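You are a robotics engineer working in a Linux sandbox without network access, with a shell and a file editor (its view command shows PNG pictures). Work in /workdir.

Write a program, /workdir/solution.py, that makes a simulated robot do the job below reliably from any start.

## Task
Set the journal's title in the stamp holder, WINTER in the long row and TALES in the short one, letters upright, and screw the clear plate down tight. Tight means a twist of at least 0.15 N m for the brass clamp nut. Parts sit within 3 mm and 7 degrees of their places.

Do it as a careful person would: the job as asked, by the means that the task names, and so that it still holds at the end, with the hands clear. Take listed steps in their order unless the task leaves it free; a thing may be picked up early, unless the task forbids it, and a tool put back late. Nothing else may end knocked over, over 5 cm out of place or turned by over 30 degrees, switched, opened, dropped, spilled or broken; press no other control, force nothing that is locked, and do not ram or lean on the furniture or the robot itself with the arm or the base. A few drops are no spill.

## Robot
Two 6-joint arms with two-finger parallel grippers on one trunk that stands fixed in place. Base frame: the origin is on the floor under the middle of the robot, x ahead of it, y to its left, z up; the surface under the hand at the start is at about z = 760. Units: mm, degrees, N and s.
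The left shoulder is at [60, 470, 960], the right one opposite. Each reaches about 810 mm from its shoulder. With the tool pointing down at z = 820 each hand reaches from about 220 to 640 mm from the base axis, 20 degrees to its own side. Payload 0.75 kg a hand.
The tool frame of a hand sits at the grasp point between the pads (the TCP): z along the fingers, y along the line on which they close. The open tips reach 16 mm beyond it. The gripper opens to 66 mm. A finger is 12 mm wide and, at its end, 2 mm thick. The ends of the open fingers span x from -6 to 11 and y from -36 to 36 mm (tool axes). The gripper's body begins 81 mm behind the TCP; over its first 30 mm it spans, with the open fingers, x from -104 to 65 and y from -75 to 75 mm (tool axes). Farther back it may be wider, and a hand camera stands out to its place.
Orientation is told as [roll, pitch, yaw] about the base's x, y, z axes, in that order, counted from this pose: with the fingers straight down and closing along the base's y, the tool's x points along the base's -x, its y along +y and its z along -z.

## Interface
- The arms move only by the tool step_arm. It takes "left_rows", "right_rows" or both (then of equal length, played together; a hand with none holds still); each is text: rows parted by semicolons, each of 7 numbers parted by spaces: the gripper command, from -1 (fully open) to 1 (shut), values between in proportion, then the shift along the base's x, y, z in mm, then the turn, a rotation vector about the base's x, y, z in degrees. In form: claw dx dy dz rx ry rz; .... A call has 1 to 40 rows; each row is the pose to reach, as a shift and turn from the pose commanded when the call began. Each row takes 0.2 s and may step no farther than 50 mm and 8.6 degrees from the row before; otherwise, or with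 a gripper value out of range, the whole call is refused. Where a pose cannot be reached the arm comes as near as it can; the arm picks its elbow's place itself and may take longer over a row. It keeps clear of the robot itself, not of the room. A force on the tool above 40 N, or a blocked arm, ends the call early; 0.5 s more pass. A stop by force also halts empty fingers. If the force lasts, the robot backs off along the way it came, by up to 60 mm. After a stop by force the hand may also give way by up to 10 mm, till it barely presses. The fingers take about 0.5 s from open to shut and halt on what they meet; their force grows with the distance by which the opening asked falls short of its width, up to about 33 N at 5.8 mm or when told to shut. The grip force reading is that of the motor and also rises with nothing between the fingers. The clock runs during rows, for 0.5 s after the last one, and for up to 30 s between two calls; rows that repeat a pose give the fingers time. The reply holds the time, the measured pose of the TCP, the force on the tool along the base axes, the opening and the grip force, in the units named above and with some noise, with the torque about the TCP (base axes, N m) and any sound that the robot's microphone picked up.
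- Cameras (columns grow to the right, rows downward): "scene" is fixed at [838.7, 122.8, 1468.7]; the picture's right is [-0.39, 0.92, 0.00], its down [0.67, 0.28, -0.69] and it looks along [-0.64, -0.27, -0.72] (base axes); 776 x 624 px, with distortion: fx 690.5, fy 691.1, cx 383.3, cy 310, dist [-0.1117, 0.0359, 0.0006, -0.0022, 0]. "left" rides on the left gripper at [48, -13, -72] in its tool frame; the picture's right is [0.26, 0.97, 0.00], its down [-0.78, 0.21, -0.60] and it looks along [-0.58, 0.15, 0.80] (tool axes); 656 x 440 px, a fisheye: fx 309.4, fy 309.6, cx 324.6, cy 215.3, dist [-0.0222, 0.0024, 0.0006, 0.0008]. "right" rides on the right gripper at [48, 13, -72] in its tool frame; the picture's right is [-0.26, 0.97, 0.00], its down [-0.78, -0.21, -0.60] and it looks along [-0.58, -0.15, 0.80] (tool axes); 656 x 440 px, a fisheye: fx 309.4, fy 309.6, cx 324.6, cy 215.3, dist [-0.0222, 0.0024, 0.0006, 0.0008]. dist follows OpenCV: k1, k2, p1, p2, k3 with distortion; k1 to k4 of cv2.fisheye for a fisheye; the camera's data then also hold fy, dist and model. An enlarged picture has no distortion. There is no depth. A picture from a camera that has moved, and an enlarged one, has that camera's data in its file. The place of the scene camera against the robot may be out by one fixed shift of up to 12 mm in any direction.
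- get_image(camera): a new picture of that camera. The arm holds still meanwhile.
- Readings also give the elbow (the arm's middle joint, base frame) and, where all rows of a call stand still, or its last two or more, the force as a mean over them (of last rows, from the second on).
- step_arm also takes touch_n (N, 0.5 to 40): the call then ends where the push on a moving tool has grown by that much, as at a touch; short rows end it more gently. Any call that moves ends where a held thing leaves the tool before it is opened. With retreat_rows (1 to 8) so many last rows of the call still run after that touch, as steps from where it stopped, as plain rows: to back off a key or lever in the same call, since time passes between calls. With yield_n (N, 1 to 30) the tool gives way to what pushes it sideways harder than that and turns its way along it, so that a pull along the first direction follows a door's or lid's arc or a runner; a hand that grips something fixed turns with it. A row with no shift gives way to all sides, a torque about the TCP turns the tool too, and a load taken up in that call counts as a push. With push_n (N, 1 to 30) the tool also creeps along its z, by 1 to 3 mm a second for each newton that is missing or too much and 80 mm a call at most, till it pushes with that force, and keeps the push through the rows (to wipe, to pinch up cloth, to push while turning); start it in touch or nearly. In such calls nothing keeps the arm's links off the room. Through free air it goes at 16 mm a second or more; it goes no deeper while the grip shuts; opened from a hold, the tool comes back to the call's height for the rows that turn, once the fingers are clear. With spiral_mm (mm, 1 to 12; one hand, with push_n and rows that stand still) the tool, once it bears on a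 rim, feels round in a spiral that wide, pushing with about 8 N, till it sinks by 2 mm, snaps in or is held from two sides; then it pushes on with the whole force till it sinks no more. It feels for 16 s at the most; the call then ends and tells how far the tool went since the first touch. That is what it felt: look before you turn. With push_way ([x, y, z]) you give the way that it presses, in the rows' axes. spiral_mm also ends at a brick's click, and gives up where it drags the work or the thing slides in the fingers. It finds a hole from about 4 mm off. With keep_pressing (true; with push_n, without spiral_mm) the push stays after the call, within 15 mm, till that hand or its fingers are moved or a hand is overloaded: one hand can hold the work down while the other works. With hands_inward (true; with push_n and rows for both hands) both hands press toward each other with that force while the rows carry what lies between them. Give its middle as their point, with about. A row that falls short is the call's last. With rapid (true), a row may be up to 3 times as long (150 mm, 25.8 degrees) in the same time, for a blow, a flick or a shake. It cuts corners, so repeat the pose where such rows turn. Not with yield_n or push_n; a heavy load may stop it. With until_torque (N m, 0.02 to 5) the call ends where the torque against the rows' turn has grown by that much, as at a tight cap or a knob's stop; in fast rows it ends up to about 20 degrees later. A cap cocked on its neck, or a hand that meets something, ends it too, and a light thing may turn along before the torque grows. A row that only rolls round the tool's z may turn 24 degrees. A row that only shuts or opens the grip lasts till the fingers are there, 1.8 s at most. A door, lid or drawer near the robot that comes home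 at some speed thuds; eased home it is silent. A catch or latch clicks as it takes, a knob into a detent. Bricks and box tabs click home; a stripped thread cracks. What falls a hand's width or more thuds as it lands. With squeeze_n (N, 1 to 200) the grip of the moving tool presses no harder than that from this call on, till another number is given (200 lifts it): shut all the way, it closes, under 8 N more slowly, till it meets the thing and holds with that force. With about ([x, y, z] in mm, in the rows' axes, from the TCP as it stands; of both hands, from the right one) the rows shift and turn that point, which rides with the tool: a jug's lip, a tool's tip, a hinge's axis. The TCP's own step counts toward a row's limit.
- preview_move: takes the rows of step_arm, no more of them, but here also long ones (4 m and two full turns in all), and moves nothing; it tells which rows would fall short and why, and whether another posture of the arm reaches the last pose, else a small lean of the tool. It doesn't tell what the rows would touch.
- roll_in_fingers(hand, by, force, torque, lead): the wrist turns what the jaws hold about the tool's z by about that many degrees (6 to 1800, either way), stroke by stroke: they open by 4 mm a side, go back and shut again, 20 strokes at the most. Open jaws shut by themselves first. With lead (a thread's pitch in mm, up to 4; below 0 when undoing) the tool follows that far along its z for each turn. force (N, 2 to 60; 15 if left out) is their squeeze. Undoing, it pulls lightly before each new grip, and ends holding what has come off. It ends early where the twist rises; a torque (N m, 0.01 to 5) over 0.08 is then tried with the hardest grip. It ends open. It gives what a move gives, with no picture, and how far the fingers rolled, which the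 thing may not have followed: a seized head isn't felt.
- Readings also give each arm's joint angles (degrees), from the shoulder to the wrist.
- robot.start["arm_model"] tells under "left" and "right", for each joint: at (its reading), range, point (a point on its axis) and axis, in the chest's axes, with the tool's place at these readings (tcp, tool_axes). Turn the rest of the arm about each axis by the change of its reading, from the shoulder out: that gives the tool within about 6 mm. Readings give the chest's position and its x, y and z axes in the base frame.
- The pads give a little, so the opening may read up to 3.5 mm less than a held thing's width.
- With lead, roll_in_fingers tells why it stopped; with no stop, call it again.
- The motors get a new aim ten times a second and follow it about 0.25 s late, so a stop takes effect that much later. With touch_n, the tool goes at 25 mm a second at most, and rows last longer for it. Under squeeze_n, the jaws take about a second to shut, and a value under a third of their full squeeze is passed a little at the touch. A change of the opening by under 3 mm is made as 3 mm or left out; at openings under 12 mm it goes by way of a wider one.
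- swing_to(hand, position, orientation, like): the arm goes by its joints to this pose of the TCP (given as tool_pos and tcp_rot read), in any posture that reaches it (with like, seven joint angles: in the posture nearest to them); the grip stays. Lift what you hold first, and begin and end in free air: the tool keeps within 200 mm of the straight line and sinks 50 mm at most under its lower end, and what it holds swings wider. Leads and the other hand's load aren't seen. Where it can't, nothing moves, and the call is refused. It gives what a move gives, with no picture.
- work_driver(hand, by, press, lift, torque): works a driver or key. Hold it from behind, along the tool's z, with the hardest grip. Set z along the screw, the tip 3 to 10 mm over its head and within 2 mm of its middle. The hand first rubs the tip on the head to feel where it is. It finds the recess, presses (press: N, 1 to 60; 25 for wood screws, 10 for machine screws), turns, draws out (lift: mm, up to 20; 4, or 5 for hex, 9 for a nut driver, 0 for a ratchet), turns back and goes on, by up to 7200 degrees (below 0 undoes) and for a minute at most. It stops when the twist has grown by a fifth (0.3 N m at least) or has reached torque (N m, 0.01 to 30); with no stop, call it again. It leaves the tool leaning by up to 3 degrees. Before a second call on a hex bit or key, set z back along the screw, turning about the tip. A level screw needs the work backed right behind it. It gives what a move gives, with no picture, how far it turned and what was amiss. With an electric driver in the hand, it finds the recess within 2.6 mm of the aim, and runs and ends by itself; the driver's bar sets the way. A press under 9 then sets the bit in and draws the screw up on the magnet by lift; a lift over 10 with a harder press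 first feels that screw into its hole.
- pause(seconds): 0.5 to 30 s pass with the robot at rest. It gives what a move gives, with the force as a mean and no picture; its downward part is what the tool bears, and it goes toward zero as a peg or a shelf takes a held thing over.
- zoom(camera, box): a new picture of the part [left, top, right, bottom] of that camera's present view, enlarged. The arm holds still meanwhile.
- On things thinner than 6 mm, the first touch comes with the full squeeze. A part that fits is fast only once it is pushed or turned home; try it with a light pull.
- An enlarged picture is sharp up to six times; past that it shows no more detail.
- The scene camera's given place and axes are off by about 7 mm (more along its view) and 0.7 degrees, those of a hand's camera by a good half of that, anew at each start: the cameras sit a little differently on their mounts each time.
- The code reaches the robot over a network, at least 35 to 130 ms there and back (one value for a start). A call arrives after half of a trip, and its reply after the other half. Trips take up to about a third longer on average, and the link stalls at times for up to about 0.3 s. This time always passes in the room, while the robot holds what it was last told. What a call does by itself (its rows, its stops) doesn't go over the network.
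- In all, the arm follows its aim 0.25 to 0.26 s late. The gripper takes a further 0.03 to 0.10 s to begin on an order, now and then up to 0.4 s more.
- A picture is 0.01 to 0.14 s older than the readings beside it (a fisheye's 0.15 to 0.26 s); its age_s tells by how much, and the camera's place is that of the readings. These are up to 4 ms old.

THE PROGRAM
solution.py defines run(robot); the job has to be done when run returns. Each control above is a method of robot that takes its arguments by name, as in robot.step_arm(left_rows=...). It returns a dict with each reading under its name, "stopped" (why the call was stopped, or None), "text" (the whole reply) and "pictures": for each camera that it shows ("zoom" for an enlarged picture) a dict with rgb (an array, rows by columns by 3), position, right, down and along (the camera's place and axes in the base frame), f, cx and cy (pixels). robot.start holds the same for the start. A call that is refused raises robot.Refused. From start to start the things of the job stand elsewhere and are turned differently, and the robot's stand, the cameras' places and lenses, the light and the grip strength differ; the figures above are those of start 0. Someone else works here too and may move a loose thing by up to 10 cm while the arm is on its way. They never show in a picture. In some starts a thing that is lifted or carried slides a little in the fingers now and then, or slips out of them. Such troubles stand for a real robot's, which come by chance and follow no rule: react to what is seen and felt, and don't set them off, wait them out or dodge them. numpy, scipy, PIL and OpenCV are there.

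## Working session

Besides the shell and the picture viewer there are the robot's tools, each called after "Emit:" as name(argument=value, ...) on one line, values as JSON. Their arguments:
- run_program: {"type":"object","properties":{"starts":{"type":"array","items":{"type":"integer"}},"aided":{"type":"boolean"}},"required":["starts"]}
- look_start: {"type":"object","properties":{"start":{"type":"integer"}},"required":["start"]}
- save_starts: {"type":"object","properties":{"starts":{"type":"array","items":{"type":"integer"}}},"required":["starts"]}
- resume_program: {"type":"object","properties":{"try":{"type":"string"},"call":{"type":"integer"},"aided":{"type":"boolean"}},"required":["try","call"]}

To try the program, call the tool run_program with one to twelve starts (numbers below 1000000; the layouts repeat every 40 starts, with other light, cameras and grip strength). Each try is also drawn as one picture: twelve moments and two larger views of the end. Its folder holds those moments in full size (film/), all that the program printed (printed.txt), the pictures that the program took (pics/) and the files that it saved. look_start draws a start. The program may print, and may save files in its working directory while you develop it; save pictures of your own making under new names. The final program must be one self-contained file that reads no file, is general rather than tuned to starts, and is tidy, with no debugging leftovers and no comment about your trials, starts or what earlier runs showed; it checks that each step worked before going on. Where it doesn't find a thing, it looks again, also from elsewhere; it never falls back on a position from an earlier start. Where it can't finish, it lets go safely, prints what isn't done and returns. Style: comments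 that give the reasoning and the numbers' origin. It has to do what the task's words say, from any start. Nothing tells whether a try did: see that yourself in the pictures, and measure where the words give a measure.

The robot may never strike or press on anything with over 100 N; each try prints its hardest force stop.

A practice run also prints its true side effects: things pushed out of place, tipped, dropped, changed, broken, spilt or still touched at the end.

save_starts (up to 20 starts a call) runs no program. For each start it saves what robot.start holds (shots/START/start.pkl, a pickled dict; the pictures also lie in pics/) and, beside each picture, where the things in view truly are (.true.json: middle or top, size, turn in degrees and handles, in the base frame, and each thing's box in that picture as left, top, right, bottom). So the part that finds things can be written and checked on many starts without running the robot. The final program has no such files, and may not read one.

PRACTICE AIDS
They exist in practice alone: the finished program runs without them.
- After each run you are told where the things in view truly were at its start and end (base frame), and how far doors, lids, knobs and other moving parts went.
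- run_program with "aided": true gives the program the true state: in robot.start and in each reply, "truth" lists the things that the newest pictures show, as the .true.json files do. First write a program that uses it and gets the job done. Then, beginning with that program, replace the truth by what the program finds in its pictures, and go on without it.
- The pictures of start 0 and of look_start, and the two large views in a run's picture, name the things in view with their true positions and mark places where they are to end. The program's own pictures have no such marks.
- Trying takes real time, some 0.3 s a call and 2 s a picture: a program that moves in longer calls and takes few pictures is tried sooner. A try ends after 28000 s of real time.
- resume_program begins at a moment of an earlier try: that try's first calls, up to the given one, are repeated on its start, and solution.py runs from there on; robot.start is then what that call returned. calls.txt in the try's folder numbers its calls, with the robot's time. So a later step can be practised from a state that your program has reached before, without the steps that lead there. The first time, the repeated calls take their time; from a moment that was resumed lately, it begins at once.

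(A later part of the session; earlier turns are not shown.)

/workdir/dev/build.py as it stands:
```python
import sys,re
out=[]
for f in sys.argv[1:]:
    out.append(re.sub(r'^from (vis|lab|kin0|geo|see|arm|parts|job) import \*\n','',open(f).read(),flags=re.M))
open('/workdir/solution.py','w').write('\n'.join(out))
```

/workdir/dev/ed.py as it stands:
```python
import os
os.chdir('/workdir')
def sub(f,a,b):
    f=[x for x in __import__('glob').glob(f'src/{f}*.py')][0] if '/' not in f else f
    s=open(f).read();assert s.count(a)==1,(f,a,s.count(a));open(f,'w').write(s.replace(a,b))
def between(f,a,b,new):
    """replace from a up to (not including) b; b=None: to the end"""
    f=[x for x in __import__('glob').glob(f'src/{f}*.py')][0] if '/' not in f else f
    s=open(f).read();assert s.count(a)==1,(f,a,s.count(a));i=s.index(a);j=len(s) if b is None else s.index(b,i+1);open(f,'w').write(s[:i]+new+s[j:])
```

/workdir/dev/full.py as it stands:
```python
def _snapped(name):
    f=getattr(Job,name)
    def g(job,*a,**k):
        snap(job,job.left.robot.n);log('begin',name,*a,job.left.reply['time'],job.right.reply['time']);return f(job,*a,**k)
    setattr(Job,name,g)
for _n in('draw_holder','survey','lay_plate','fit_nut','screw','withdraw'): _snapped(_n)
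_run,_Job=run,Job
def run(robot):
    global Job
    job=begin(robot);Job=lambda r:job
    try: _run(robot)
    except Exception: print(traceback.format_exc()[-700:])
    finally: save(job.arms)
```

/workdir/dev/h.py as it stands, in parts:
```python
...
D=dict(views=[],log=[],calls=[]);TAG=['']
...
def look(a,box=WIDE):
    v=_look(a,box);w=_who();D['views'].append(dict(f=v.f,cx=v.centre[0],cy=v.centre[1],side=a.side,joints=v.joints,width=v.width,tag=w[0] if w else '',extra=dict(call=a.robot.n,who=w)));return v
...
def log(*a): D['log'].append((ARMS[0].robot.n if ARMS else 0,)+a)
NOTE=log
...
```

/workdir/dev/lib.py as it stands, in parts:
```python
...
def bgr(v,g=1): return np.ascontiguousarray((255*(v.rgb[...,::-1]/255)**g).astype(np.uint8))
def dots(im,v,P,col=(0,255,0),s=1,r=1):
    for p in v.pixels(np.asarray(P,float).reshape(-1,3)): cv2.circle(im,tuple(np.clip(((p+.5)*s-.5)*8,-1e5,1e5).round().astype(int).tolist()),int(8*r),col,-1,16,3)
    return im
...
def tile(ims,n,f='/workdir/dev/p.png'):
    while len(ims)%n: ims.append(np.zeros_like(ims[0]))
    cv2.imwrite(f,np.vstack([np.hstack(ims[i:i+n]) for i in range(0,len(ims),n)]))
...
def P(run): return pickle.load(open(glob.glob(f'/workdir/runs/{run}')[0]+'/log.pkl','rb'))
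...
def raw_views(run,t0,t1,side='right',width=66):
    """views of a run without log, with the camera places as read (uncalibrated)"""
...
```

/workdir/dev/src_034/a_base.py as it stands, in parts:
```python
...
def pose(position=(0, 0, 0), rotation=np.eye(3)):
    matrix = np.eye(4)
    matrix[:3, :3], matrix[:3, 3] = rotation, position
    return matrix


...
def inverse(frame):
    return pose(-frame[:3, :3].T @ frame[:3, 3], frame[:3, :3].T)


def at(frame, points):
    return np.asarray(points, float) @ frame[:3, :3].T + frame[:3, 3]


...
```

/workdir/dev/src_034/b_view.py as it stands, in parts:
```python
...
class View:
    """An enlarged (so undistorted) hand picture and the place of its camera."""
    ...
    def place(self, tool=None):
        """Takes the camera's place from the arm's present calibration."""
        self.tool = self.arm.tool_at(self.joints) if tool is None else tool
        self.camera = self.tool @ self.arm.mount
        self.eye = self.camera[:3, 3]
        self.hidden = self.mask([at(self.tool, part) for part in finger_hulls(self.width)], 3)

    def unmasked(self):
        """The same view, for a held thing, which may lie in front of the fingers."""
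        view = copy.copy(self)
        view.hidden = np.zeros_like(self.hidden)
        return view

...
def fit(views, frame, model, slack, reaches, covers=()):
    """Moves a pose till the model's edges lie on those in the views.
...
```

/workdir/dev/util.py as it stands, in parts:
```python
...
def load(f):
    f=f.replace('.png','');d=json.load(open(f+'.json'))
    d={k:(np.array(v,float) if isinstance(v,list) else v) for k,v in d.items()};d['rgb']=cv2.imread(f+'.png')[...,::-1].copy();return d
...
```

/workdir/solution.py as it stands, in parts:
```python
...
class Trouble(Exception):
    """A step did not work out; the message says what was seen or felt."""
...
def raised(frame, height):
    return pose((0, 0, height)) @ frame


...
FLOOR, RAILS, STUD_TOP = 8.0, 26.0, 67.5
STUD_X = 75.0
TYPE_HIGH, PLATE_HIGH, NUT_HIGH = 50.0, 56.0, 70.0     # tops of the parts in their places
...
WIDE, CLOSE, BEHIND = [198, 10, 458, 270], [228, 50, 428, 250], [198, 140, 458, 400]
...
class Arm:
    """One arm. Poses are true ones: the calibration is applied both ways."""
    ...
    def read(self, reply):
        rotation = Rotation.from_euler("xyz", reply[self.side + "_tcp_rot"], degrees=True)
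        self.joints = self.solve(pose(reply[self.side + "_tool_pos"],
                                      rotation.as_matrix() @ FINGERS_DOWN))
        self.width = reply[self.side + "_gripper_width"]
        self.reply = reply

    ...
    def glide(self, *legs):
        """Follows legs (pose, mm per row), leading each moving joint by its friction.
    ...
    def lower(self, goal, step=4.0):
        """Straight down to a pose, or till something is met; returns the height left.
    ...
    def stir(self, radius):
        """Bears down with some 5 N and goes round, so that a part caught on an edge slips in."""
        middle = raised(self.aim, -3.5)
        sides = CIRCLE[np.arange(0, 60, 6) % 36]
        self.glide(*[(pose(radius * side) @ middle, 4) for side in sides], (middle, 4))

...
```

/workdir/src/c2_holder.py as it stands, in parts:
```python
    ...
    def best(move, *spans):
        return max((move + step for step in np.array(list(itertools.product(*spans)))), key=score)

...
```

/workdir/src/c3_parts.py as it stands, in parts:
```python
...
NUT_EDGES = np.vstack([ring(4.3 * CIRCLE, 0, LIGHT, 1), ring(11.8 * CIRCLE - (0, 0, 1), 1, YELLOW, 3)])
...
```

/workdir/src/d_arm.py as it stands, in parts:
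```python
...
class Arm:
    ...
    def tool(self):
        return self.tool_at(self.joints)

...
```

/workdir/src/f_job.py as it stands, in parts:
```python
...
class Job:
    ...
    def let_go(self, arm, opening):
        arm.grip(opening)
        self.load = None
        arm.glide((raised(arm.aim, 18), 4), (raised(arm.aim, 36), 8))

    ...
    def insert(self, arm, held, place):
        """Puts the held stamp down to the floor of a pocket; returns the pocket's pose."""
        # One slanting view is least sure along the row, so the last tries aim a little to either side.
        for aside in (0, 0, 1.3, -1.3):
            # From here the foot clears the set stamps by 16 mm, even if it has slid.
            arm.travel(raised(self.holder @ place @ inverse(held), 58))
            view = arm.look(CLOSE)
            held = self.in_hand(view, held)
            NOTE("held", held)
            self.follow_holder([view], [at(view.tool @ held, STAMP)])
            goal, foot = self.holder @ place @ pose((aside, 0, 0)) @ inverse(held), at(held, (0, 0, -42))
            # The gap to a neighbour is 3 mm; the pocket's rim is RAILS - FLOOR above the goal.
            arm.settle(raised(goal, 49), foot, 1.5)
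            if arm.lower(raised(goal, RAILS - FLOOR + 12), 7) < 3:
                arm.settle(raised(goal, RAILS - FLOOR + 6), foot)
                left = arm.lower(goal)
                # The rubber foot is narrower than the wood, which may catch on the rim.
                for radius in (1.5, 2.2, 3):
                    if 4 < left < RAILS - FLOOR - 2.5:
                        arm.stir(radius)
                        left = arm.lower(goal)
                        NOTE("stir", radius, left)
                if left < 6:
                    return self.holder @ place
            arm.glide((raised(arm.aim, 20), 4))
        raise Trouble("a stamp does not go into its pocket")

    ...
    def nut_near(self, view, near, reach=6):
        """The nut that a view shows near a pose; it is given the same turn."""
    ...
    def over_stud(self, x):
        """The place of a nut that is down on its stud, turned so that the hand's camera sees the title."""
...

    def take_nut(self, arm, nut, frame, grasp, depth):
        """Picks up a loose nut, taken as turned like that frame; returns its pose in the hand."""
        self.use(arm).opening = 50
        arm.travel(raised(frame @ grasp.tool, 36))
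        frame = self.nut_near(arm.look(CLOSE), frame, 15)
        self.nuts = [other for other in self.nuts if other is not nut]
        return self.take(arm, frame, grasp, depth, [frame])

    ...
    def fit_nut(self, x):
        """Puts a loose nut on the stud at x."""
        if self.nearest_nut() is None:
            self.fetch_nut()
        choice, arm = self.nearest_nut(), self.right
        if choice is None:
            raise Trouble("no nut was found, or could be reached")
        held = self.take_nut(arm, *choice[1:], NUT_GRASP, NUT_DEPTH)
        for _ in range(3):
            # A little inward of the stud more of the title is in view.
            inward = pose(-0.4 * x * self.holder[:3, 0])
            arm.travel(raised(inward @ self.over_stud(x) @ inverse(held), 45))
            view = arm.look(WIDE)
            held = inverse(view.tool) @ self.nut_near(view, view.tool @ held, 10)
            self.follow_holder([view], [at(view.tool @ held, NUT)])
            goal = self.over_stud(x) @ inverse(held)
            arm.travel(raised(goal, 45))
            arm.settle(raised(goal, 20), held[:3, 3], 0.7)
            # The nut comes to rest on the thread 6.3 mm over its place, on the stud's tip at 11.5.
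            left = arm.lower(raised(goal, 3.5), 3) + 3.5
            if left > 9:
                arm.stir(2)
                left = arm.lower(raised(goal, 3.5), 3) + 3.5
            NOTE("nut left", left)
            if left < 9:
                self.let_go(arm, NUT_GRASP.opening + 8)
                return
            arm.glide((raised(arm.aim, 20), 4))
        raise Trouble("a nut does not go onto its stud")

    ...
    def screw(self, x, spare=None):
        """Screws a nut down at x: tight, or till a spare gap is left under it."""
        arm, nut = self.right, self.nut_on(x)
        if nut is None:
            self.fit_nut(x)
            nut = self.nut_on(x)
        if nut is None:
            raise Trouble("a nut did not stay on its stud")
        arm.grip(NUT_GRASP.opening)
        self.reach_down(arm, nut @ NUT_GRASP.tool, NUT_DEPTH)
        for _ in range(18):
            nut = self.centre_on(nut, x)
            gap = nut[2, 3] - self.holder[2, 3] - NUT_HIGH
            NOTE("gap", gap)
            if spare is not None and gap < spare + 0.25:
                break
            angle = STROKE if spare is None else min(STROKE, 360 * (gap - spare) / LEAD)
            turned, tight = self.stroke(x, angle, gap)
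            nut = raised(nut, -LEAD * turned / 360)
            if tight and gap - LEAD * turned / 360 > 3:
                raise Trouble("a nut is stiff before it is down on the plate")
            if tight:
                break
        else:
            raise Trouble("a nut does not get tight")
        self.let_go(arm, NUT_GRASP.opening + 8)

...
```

```bash
cd /workdir/dev; cat > t_n2.py <<'E'
from lib import *
V=raw_views('037_start298',1290,1352,width=23)
a=V[0].arm
p=json.load(open('/workdir/runs/038_start298/pics/773_zoom.json'));p['rgb']=cv2.imread('/workdir/runs/038_start298/pics/773_zoom.png')[...,::-1].copy();v=View(p,a)
u,_,w=np.linalg.svd(np.array([p['right'],p['down'],p['along']]).T);v.place(pose(p['position'],u@w)@inverse(a.mount));v.call=715.5;V.append(v)
ims=[]
for v in V:
    u=v.unmasked();g=v.tool@inverse(NUT_GRASP.tool);best=None
    for dz in(-6,-3,0,3,6):
      for dx in (-4,0,4):
        f,s,c=fit([u],g@pose((dx,0,dz)),nut_edges,(6,6,8,.1,.1,.1),(4,2,1,.6))
        if best is None or s>best[1]: best=f,s
    print(v.call,v.tool[:3,3],'in hand',(inverse(v.tool)@best[0])[:3,3],'world',best[0][:3,3],round(best[1],2))
    im=bgr(v);dots(im,v,at(best[0],NUT_EDGES[:,:3]));ims.append(cv2.resize(im,(440,440)))
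tile(ims,len(ims))
E
python3 t_n2.py
```

```text
684 [ 443.71 -317.41  838.23] in hand [-1.73  1.55  7.87] world [ 442.3  -319.22  830.35] 0.81
691 [ 440.1  -160.99  877.21] in hand [ 24.4    7.32 -30.26] world [ 433.91 -185.41  907.7 ] 0.14
694 [ 323.53 -497.71  816.23] in hand [ 13.97   3.15 -12.21] world [ 309.16 -495.39  828.15] 0.12
705 [ 437.92 -192.38  878.95] in hand [2.81 4.81 7.89] world [ 433.56 -195.77  871.03] 0.86
721 [ 441.36 -159.23  877.65] in hand [ 23.34   5.91 -26.21] world [ 436.3  -182.55  904.05] 0.1
715.5 [ 441.38 -158.94  845.41] in hand [2.25 4.56 6.71] world [ 437.22 -161.63  838.61] 0.78
```

View /workdir/dev/p.png

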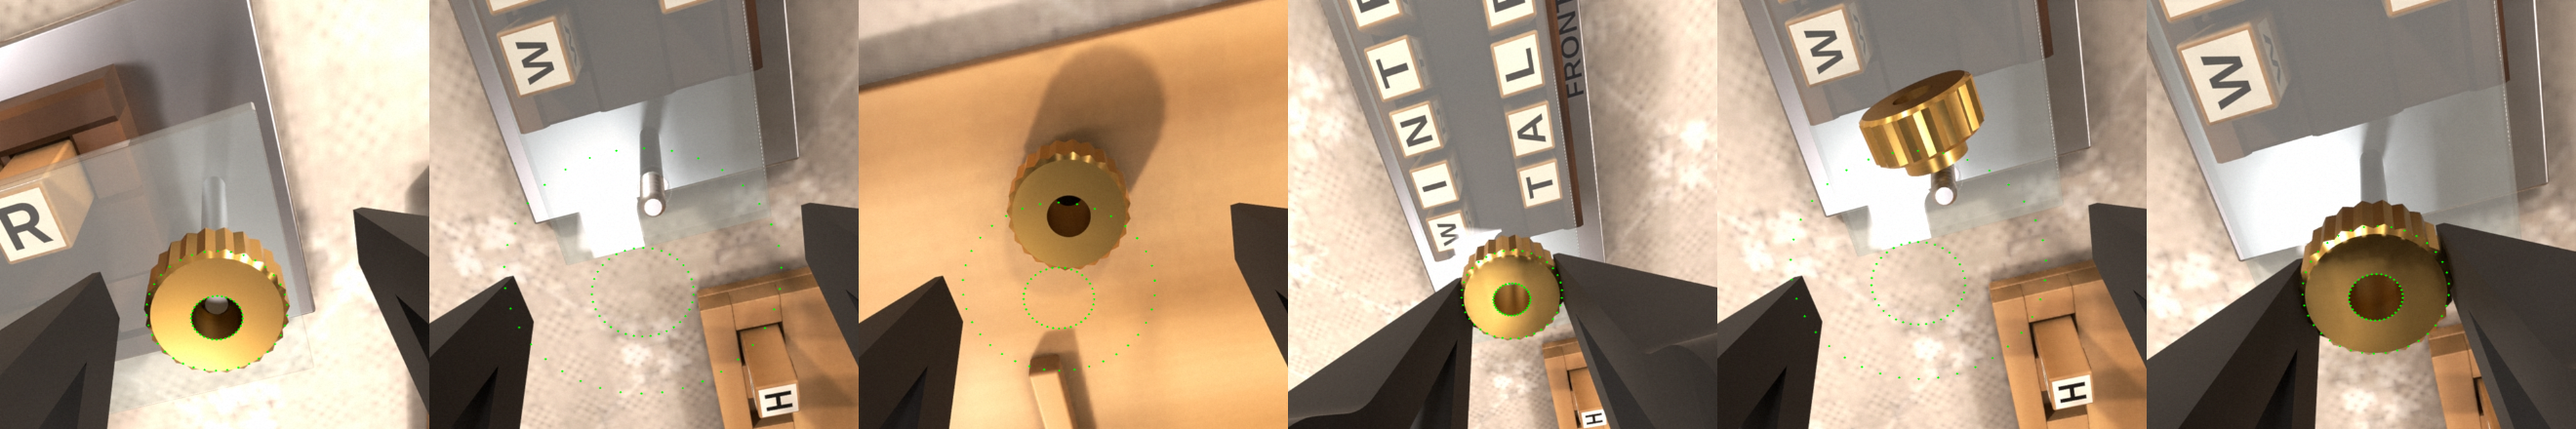

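```bash
cd /workdir/dev; cat > t_n3.py <<'E'
from lib import *
for d in sorted(glob.glob('/workdir/runs/0[23][0-9]_start*/log.pkl')):
    r=d.split('/')[-2]
    if r<'027': continue
    try: D=P(r)
    except Exception: continue
    L=D['log'];o=[]
    for i,l in enumerate(L):
        if l[1]=='nut left':
            g=None
            for m in L[i+1:]:
                if m[1]=='nut left': break
                if m[1]=='gap': g=m[2];break
            n=sum(1 for c in D['calls'] if l[0]-14<c[0]<=l[0] and 'stir' in c[5])
            o.append('%.1f%s/%s'%(l[2],'s'*n,'-' if g is None else '%.1f'%g))
    print(r,*o)
E
python3 t_n3.py
```

```text
027_start101 5.8/5.7 6.0/5.9
027_start102 5.7/5.1 5.6/5.9
027_start104 3.4/- 5.8/5.8 4.8/5.8
027_start108 6.2/6.0 5.4/6.6
027_start115 5.5/5.8 4.7/5.2
027_start116 6.7/6.4 5.8/6.1
027_start118 6.2/6.1 6.1/6.1
027_start90 6.4/6.5 6.3/6.9
028_start115 4.5/5.5
029_start108 1.8/-
030_start115 4.9/5.2
031_start129 9.2s/- 12.4s/- 5.8/6.2 5.6/6.1
031_start130 6.1/6.1 8.2s/5.7
031_start142 5.1/5.9 5.6/6.3
031_start146 4.7/5.9 5.6/5.9
031_start147 6.4/6.7 6.3/6.6
031_start148 5.4/5.9 5.4/6.2
031_start153 5.1/5.7 5.7/6.4
031_start155 6.2/6.5 5.1/6.2
032_start153
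033_start153 5.9s/5.7
034_start161 5.1/6.4 6.0s/6.4
034_start162 6.0/6.5 6.4/6.8
034_start164 5.4/6.7 6.3/6.2
034_start166 4.6s/5.9 4.0/6.1
034_start168 4.9/6.1 6.2/7.1
034_start171 6.4/6.3 6.1s/6.3
034_start172 5.0/5.8 4.2/6.9
034_start173 3.8/6.9 5.2/6.3
034_start174 5.4/6.6 10.7s/- 6.3/6.7
034_start178 6.3/5.7 5.2/5.4
034_start180 6.0/5.7 5.8/6.5
034_start185 8.9/6.2 6.3/6.9
```

```bash
cd /workdir/dev; cat > /tmp/e.py <<'E'
import sys;sys.path.insert(0,'/workdir/dev')
from ed import *
sub('c2','STUD_X = 75.0','STUD_X = 76.0')
between('f',"            # The nut comes to rest on the thread 6.3 mm","            arm.glide((raised(arm.aim, 20), 4))\n        raise Trouble(\"a nut does not go onto",
'''            for radius in (0, 2, 3):
                if radius:
                    arm.stir(radius)
                left = arm.lower(raised(goal, 3.5), 3) + 3.5
                # The nut rests on the thread 6.2 mm over its place, on the stud's tip at 11.5.
                # Touch tells that to 2.5 mm only, as the nut slides in the fingers; a look to 1 mm.
                view = arm.look(CLOSE)
                gap = self.gap_under(self.nut_near(view, view.tool @ held))
                NOTE("nut left", left, gap, radius, inverse(self.over_stud(x)) @ self.nut_near(view, view.tool @ held))
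                if max(left - 1, gap) < 8.3:
                    self.let_go(arm, NUT_GRASP.opening + 8)
                    return
''')
sub('f','''    def take_nut(self, arm''','''    def gap_under(self, nut):
        """How far a nut on a stud is from being down on the plate."""
        return nut[2, 3] - self.holder[2, 3] - NUT_HIGH

    def take_nut(self, arm''')
sub('f','gap = nut[2, 3] - self.holder[2, 3] - NUT_HIGH\n            NOTE','gap = self.gap_under(nut)\n            NOTE')
E
python3 /tmp/e.py; grep -n "def fit_nut" -A36 ../src/f_job.py; python3 build.py ../src/*.py h.py full.py; wc -l ../solution.py
```

```text
450:    def fit_nut(self, x):
451-        """Puts a loose nut on the stud at x."""
452-        if self.nearest_nut() is None:
453-            self.fetch_nut()
454-        choice, arm = self.nearest_nut(), self.right
455-        if choice is None:
456-            raise Trouble("no nut was found, or could be reached")
457-        held = self.take_nut(arm, *choice[1:], NUT_GRASP, NUT_DEPTH)
458-        for _ in range(3):
459-            # A little inward of the stud more of the title is in view.
460-            inward = pose(-0.4 * x * self.holder[:3, 0])
461-            arm.travel(raised(inward @ self.over_stud(x) @ inverse(held), 45))
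462-            view = arm.look(WIDE)
463-            held = inverse(view.tool) @ self.nut_near(view, view.tool @ held, 10)
464-            self.follow_holder([view], [at(view.tool @ held, NUT)])
465-            goal = self.over_stud(x) @ inverse(held)
466-            arm.travel(raised(goal, 45))
467-            arm.settle(raised(goal, 20), held[:3, 3], 0.7)
468-            for radius in (0, 2, 3):
469-                if radius:
470-                    arm.stir(radius)
471-                left = arm.lower(raised(goal, 3.5), 3) + 3.5
472-                # The nut rests on the thread 6.2 mm over its place, on the stud's tip at 11.5.
473-                # Touch tells that to 2.5 mm only, as the nut slides in the fingers; a look to 1 mm.
474-                view = arm.look(CLOSE)
475-                gap = self.gap_under(self.nut_near(view, view.tool @ held))
476-                NOTE("nut left", left, gap, radius, inverse(self.over_stud(x)) @ self.nut_near(view, view.tool @ held))
477-                if max(left - 1, gap) < 8.3:
478-                    self.let_go(arm, NUT_GRASP.opening + 8)
479-                    return
480-            arm.glide((raised(arm.aim, 20), 4))
481-        raise Trouble("a nut does not go onto its stud")
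482-
483-    def centre_on(self, nut, x):
484-        """Winds the hand back for a stroke and centres it on the nut at stud x; returns the nut's pose."""
485-        arm = self.right
486-        arm.grip(NUT_GRASP.opening + 12)
2020 ../solution.py
```

```bash
cd /workdir/dev; cat > /tmp/e.py <<'E'
import sys;sys.path.insert(0,'/workdir/dev')
from ed import *
sub('f','''                left = arm.lower(raised(goal, 3.5), 3) + 3.5
                # The nut rests''','''                arm.lower(raised(goal, 3.5), 3)
                # The nut rests''')
sub('f','NOTE("nut left", left, gap, radius, inverse(self.over_stud(x)) @ self.nut_near(view, view.tool @ held))','NOTE("nut left", arm.tool[2, 3] - goal[2, 3], gap, radius, inverse(self.over_stud(x)) @ self.nut_near(view, view.tool @ held))')
sub('f','if max(left - 1, gap) < 8.3:','if gap < 8.5:')
E
python3 /tmp/e.py
cat > t_off.py <<'E'
# practice only: aim the first nut 2 mm aside, so that it comes down on the stud's tip
_settle=Arm.settle
def settle(a,goal,*r,**k):
    if sys._getframe(1).f_code.co_name=='fit_nut' and not D.get('aside'):
        D['aside']=1;ang=np.radians(90*(a.robot.n%4));d=2.0*np.array([np.cos(ang),np.sin(ang),0]);log('aside',d)
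        g=sys._getframe(1).f_locals['goal'];g[:3,3]+=d;goal=pose(d)@goal
    return _settle(a,goal,*r,**k)
Arm.settle=settle
E
python3 build.py ../src/*.py h.py full.py t_off.py; python3 -c "import ast;ast.parse(open('/workdir/solution.py').read())"
```

```text
(no output)
```

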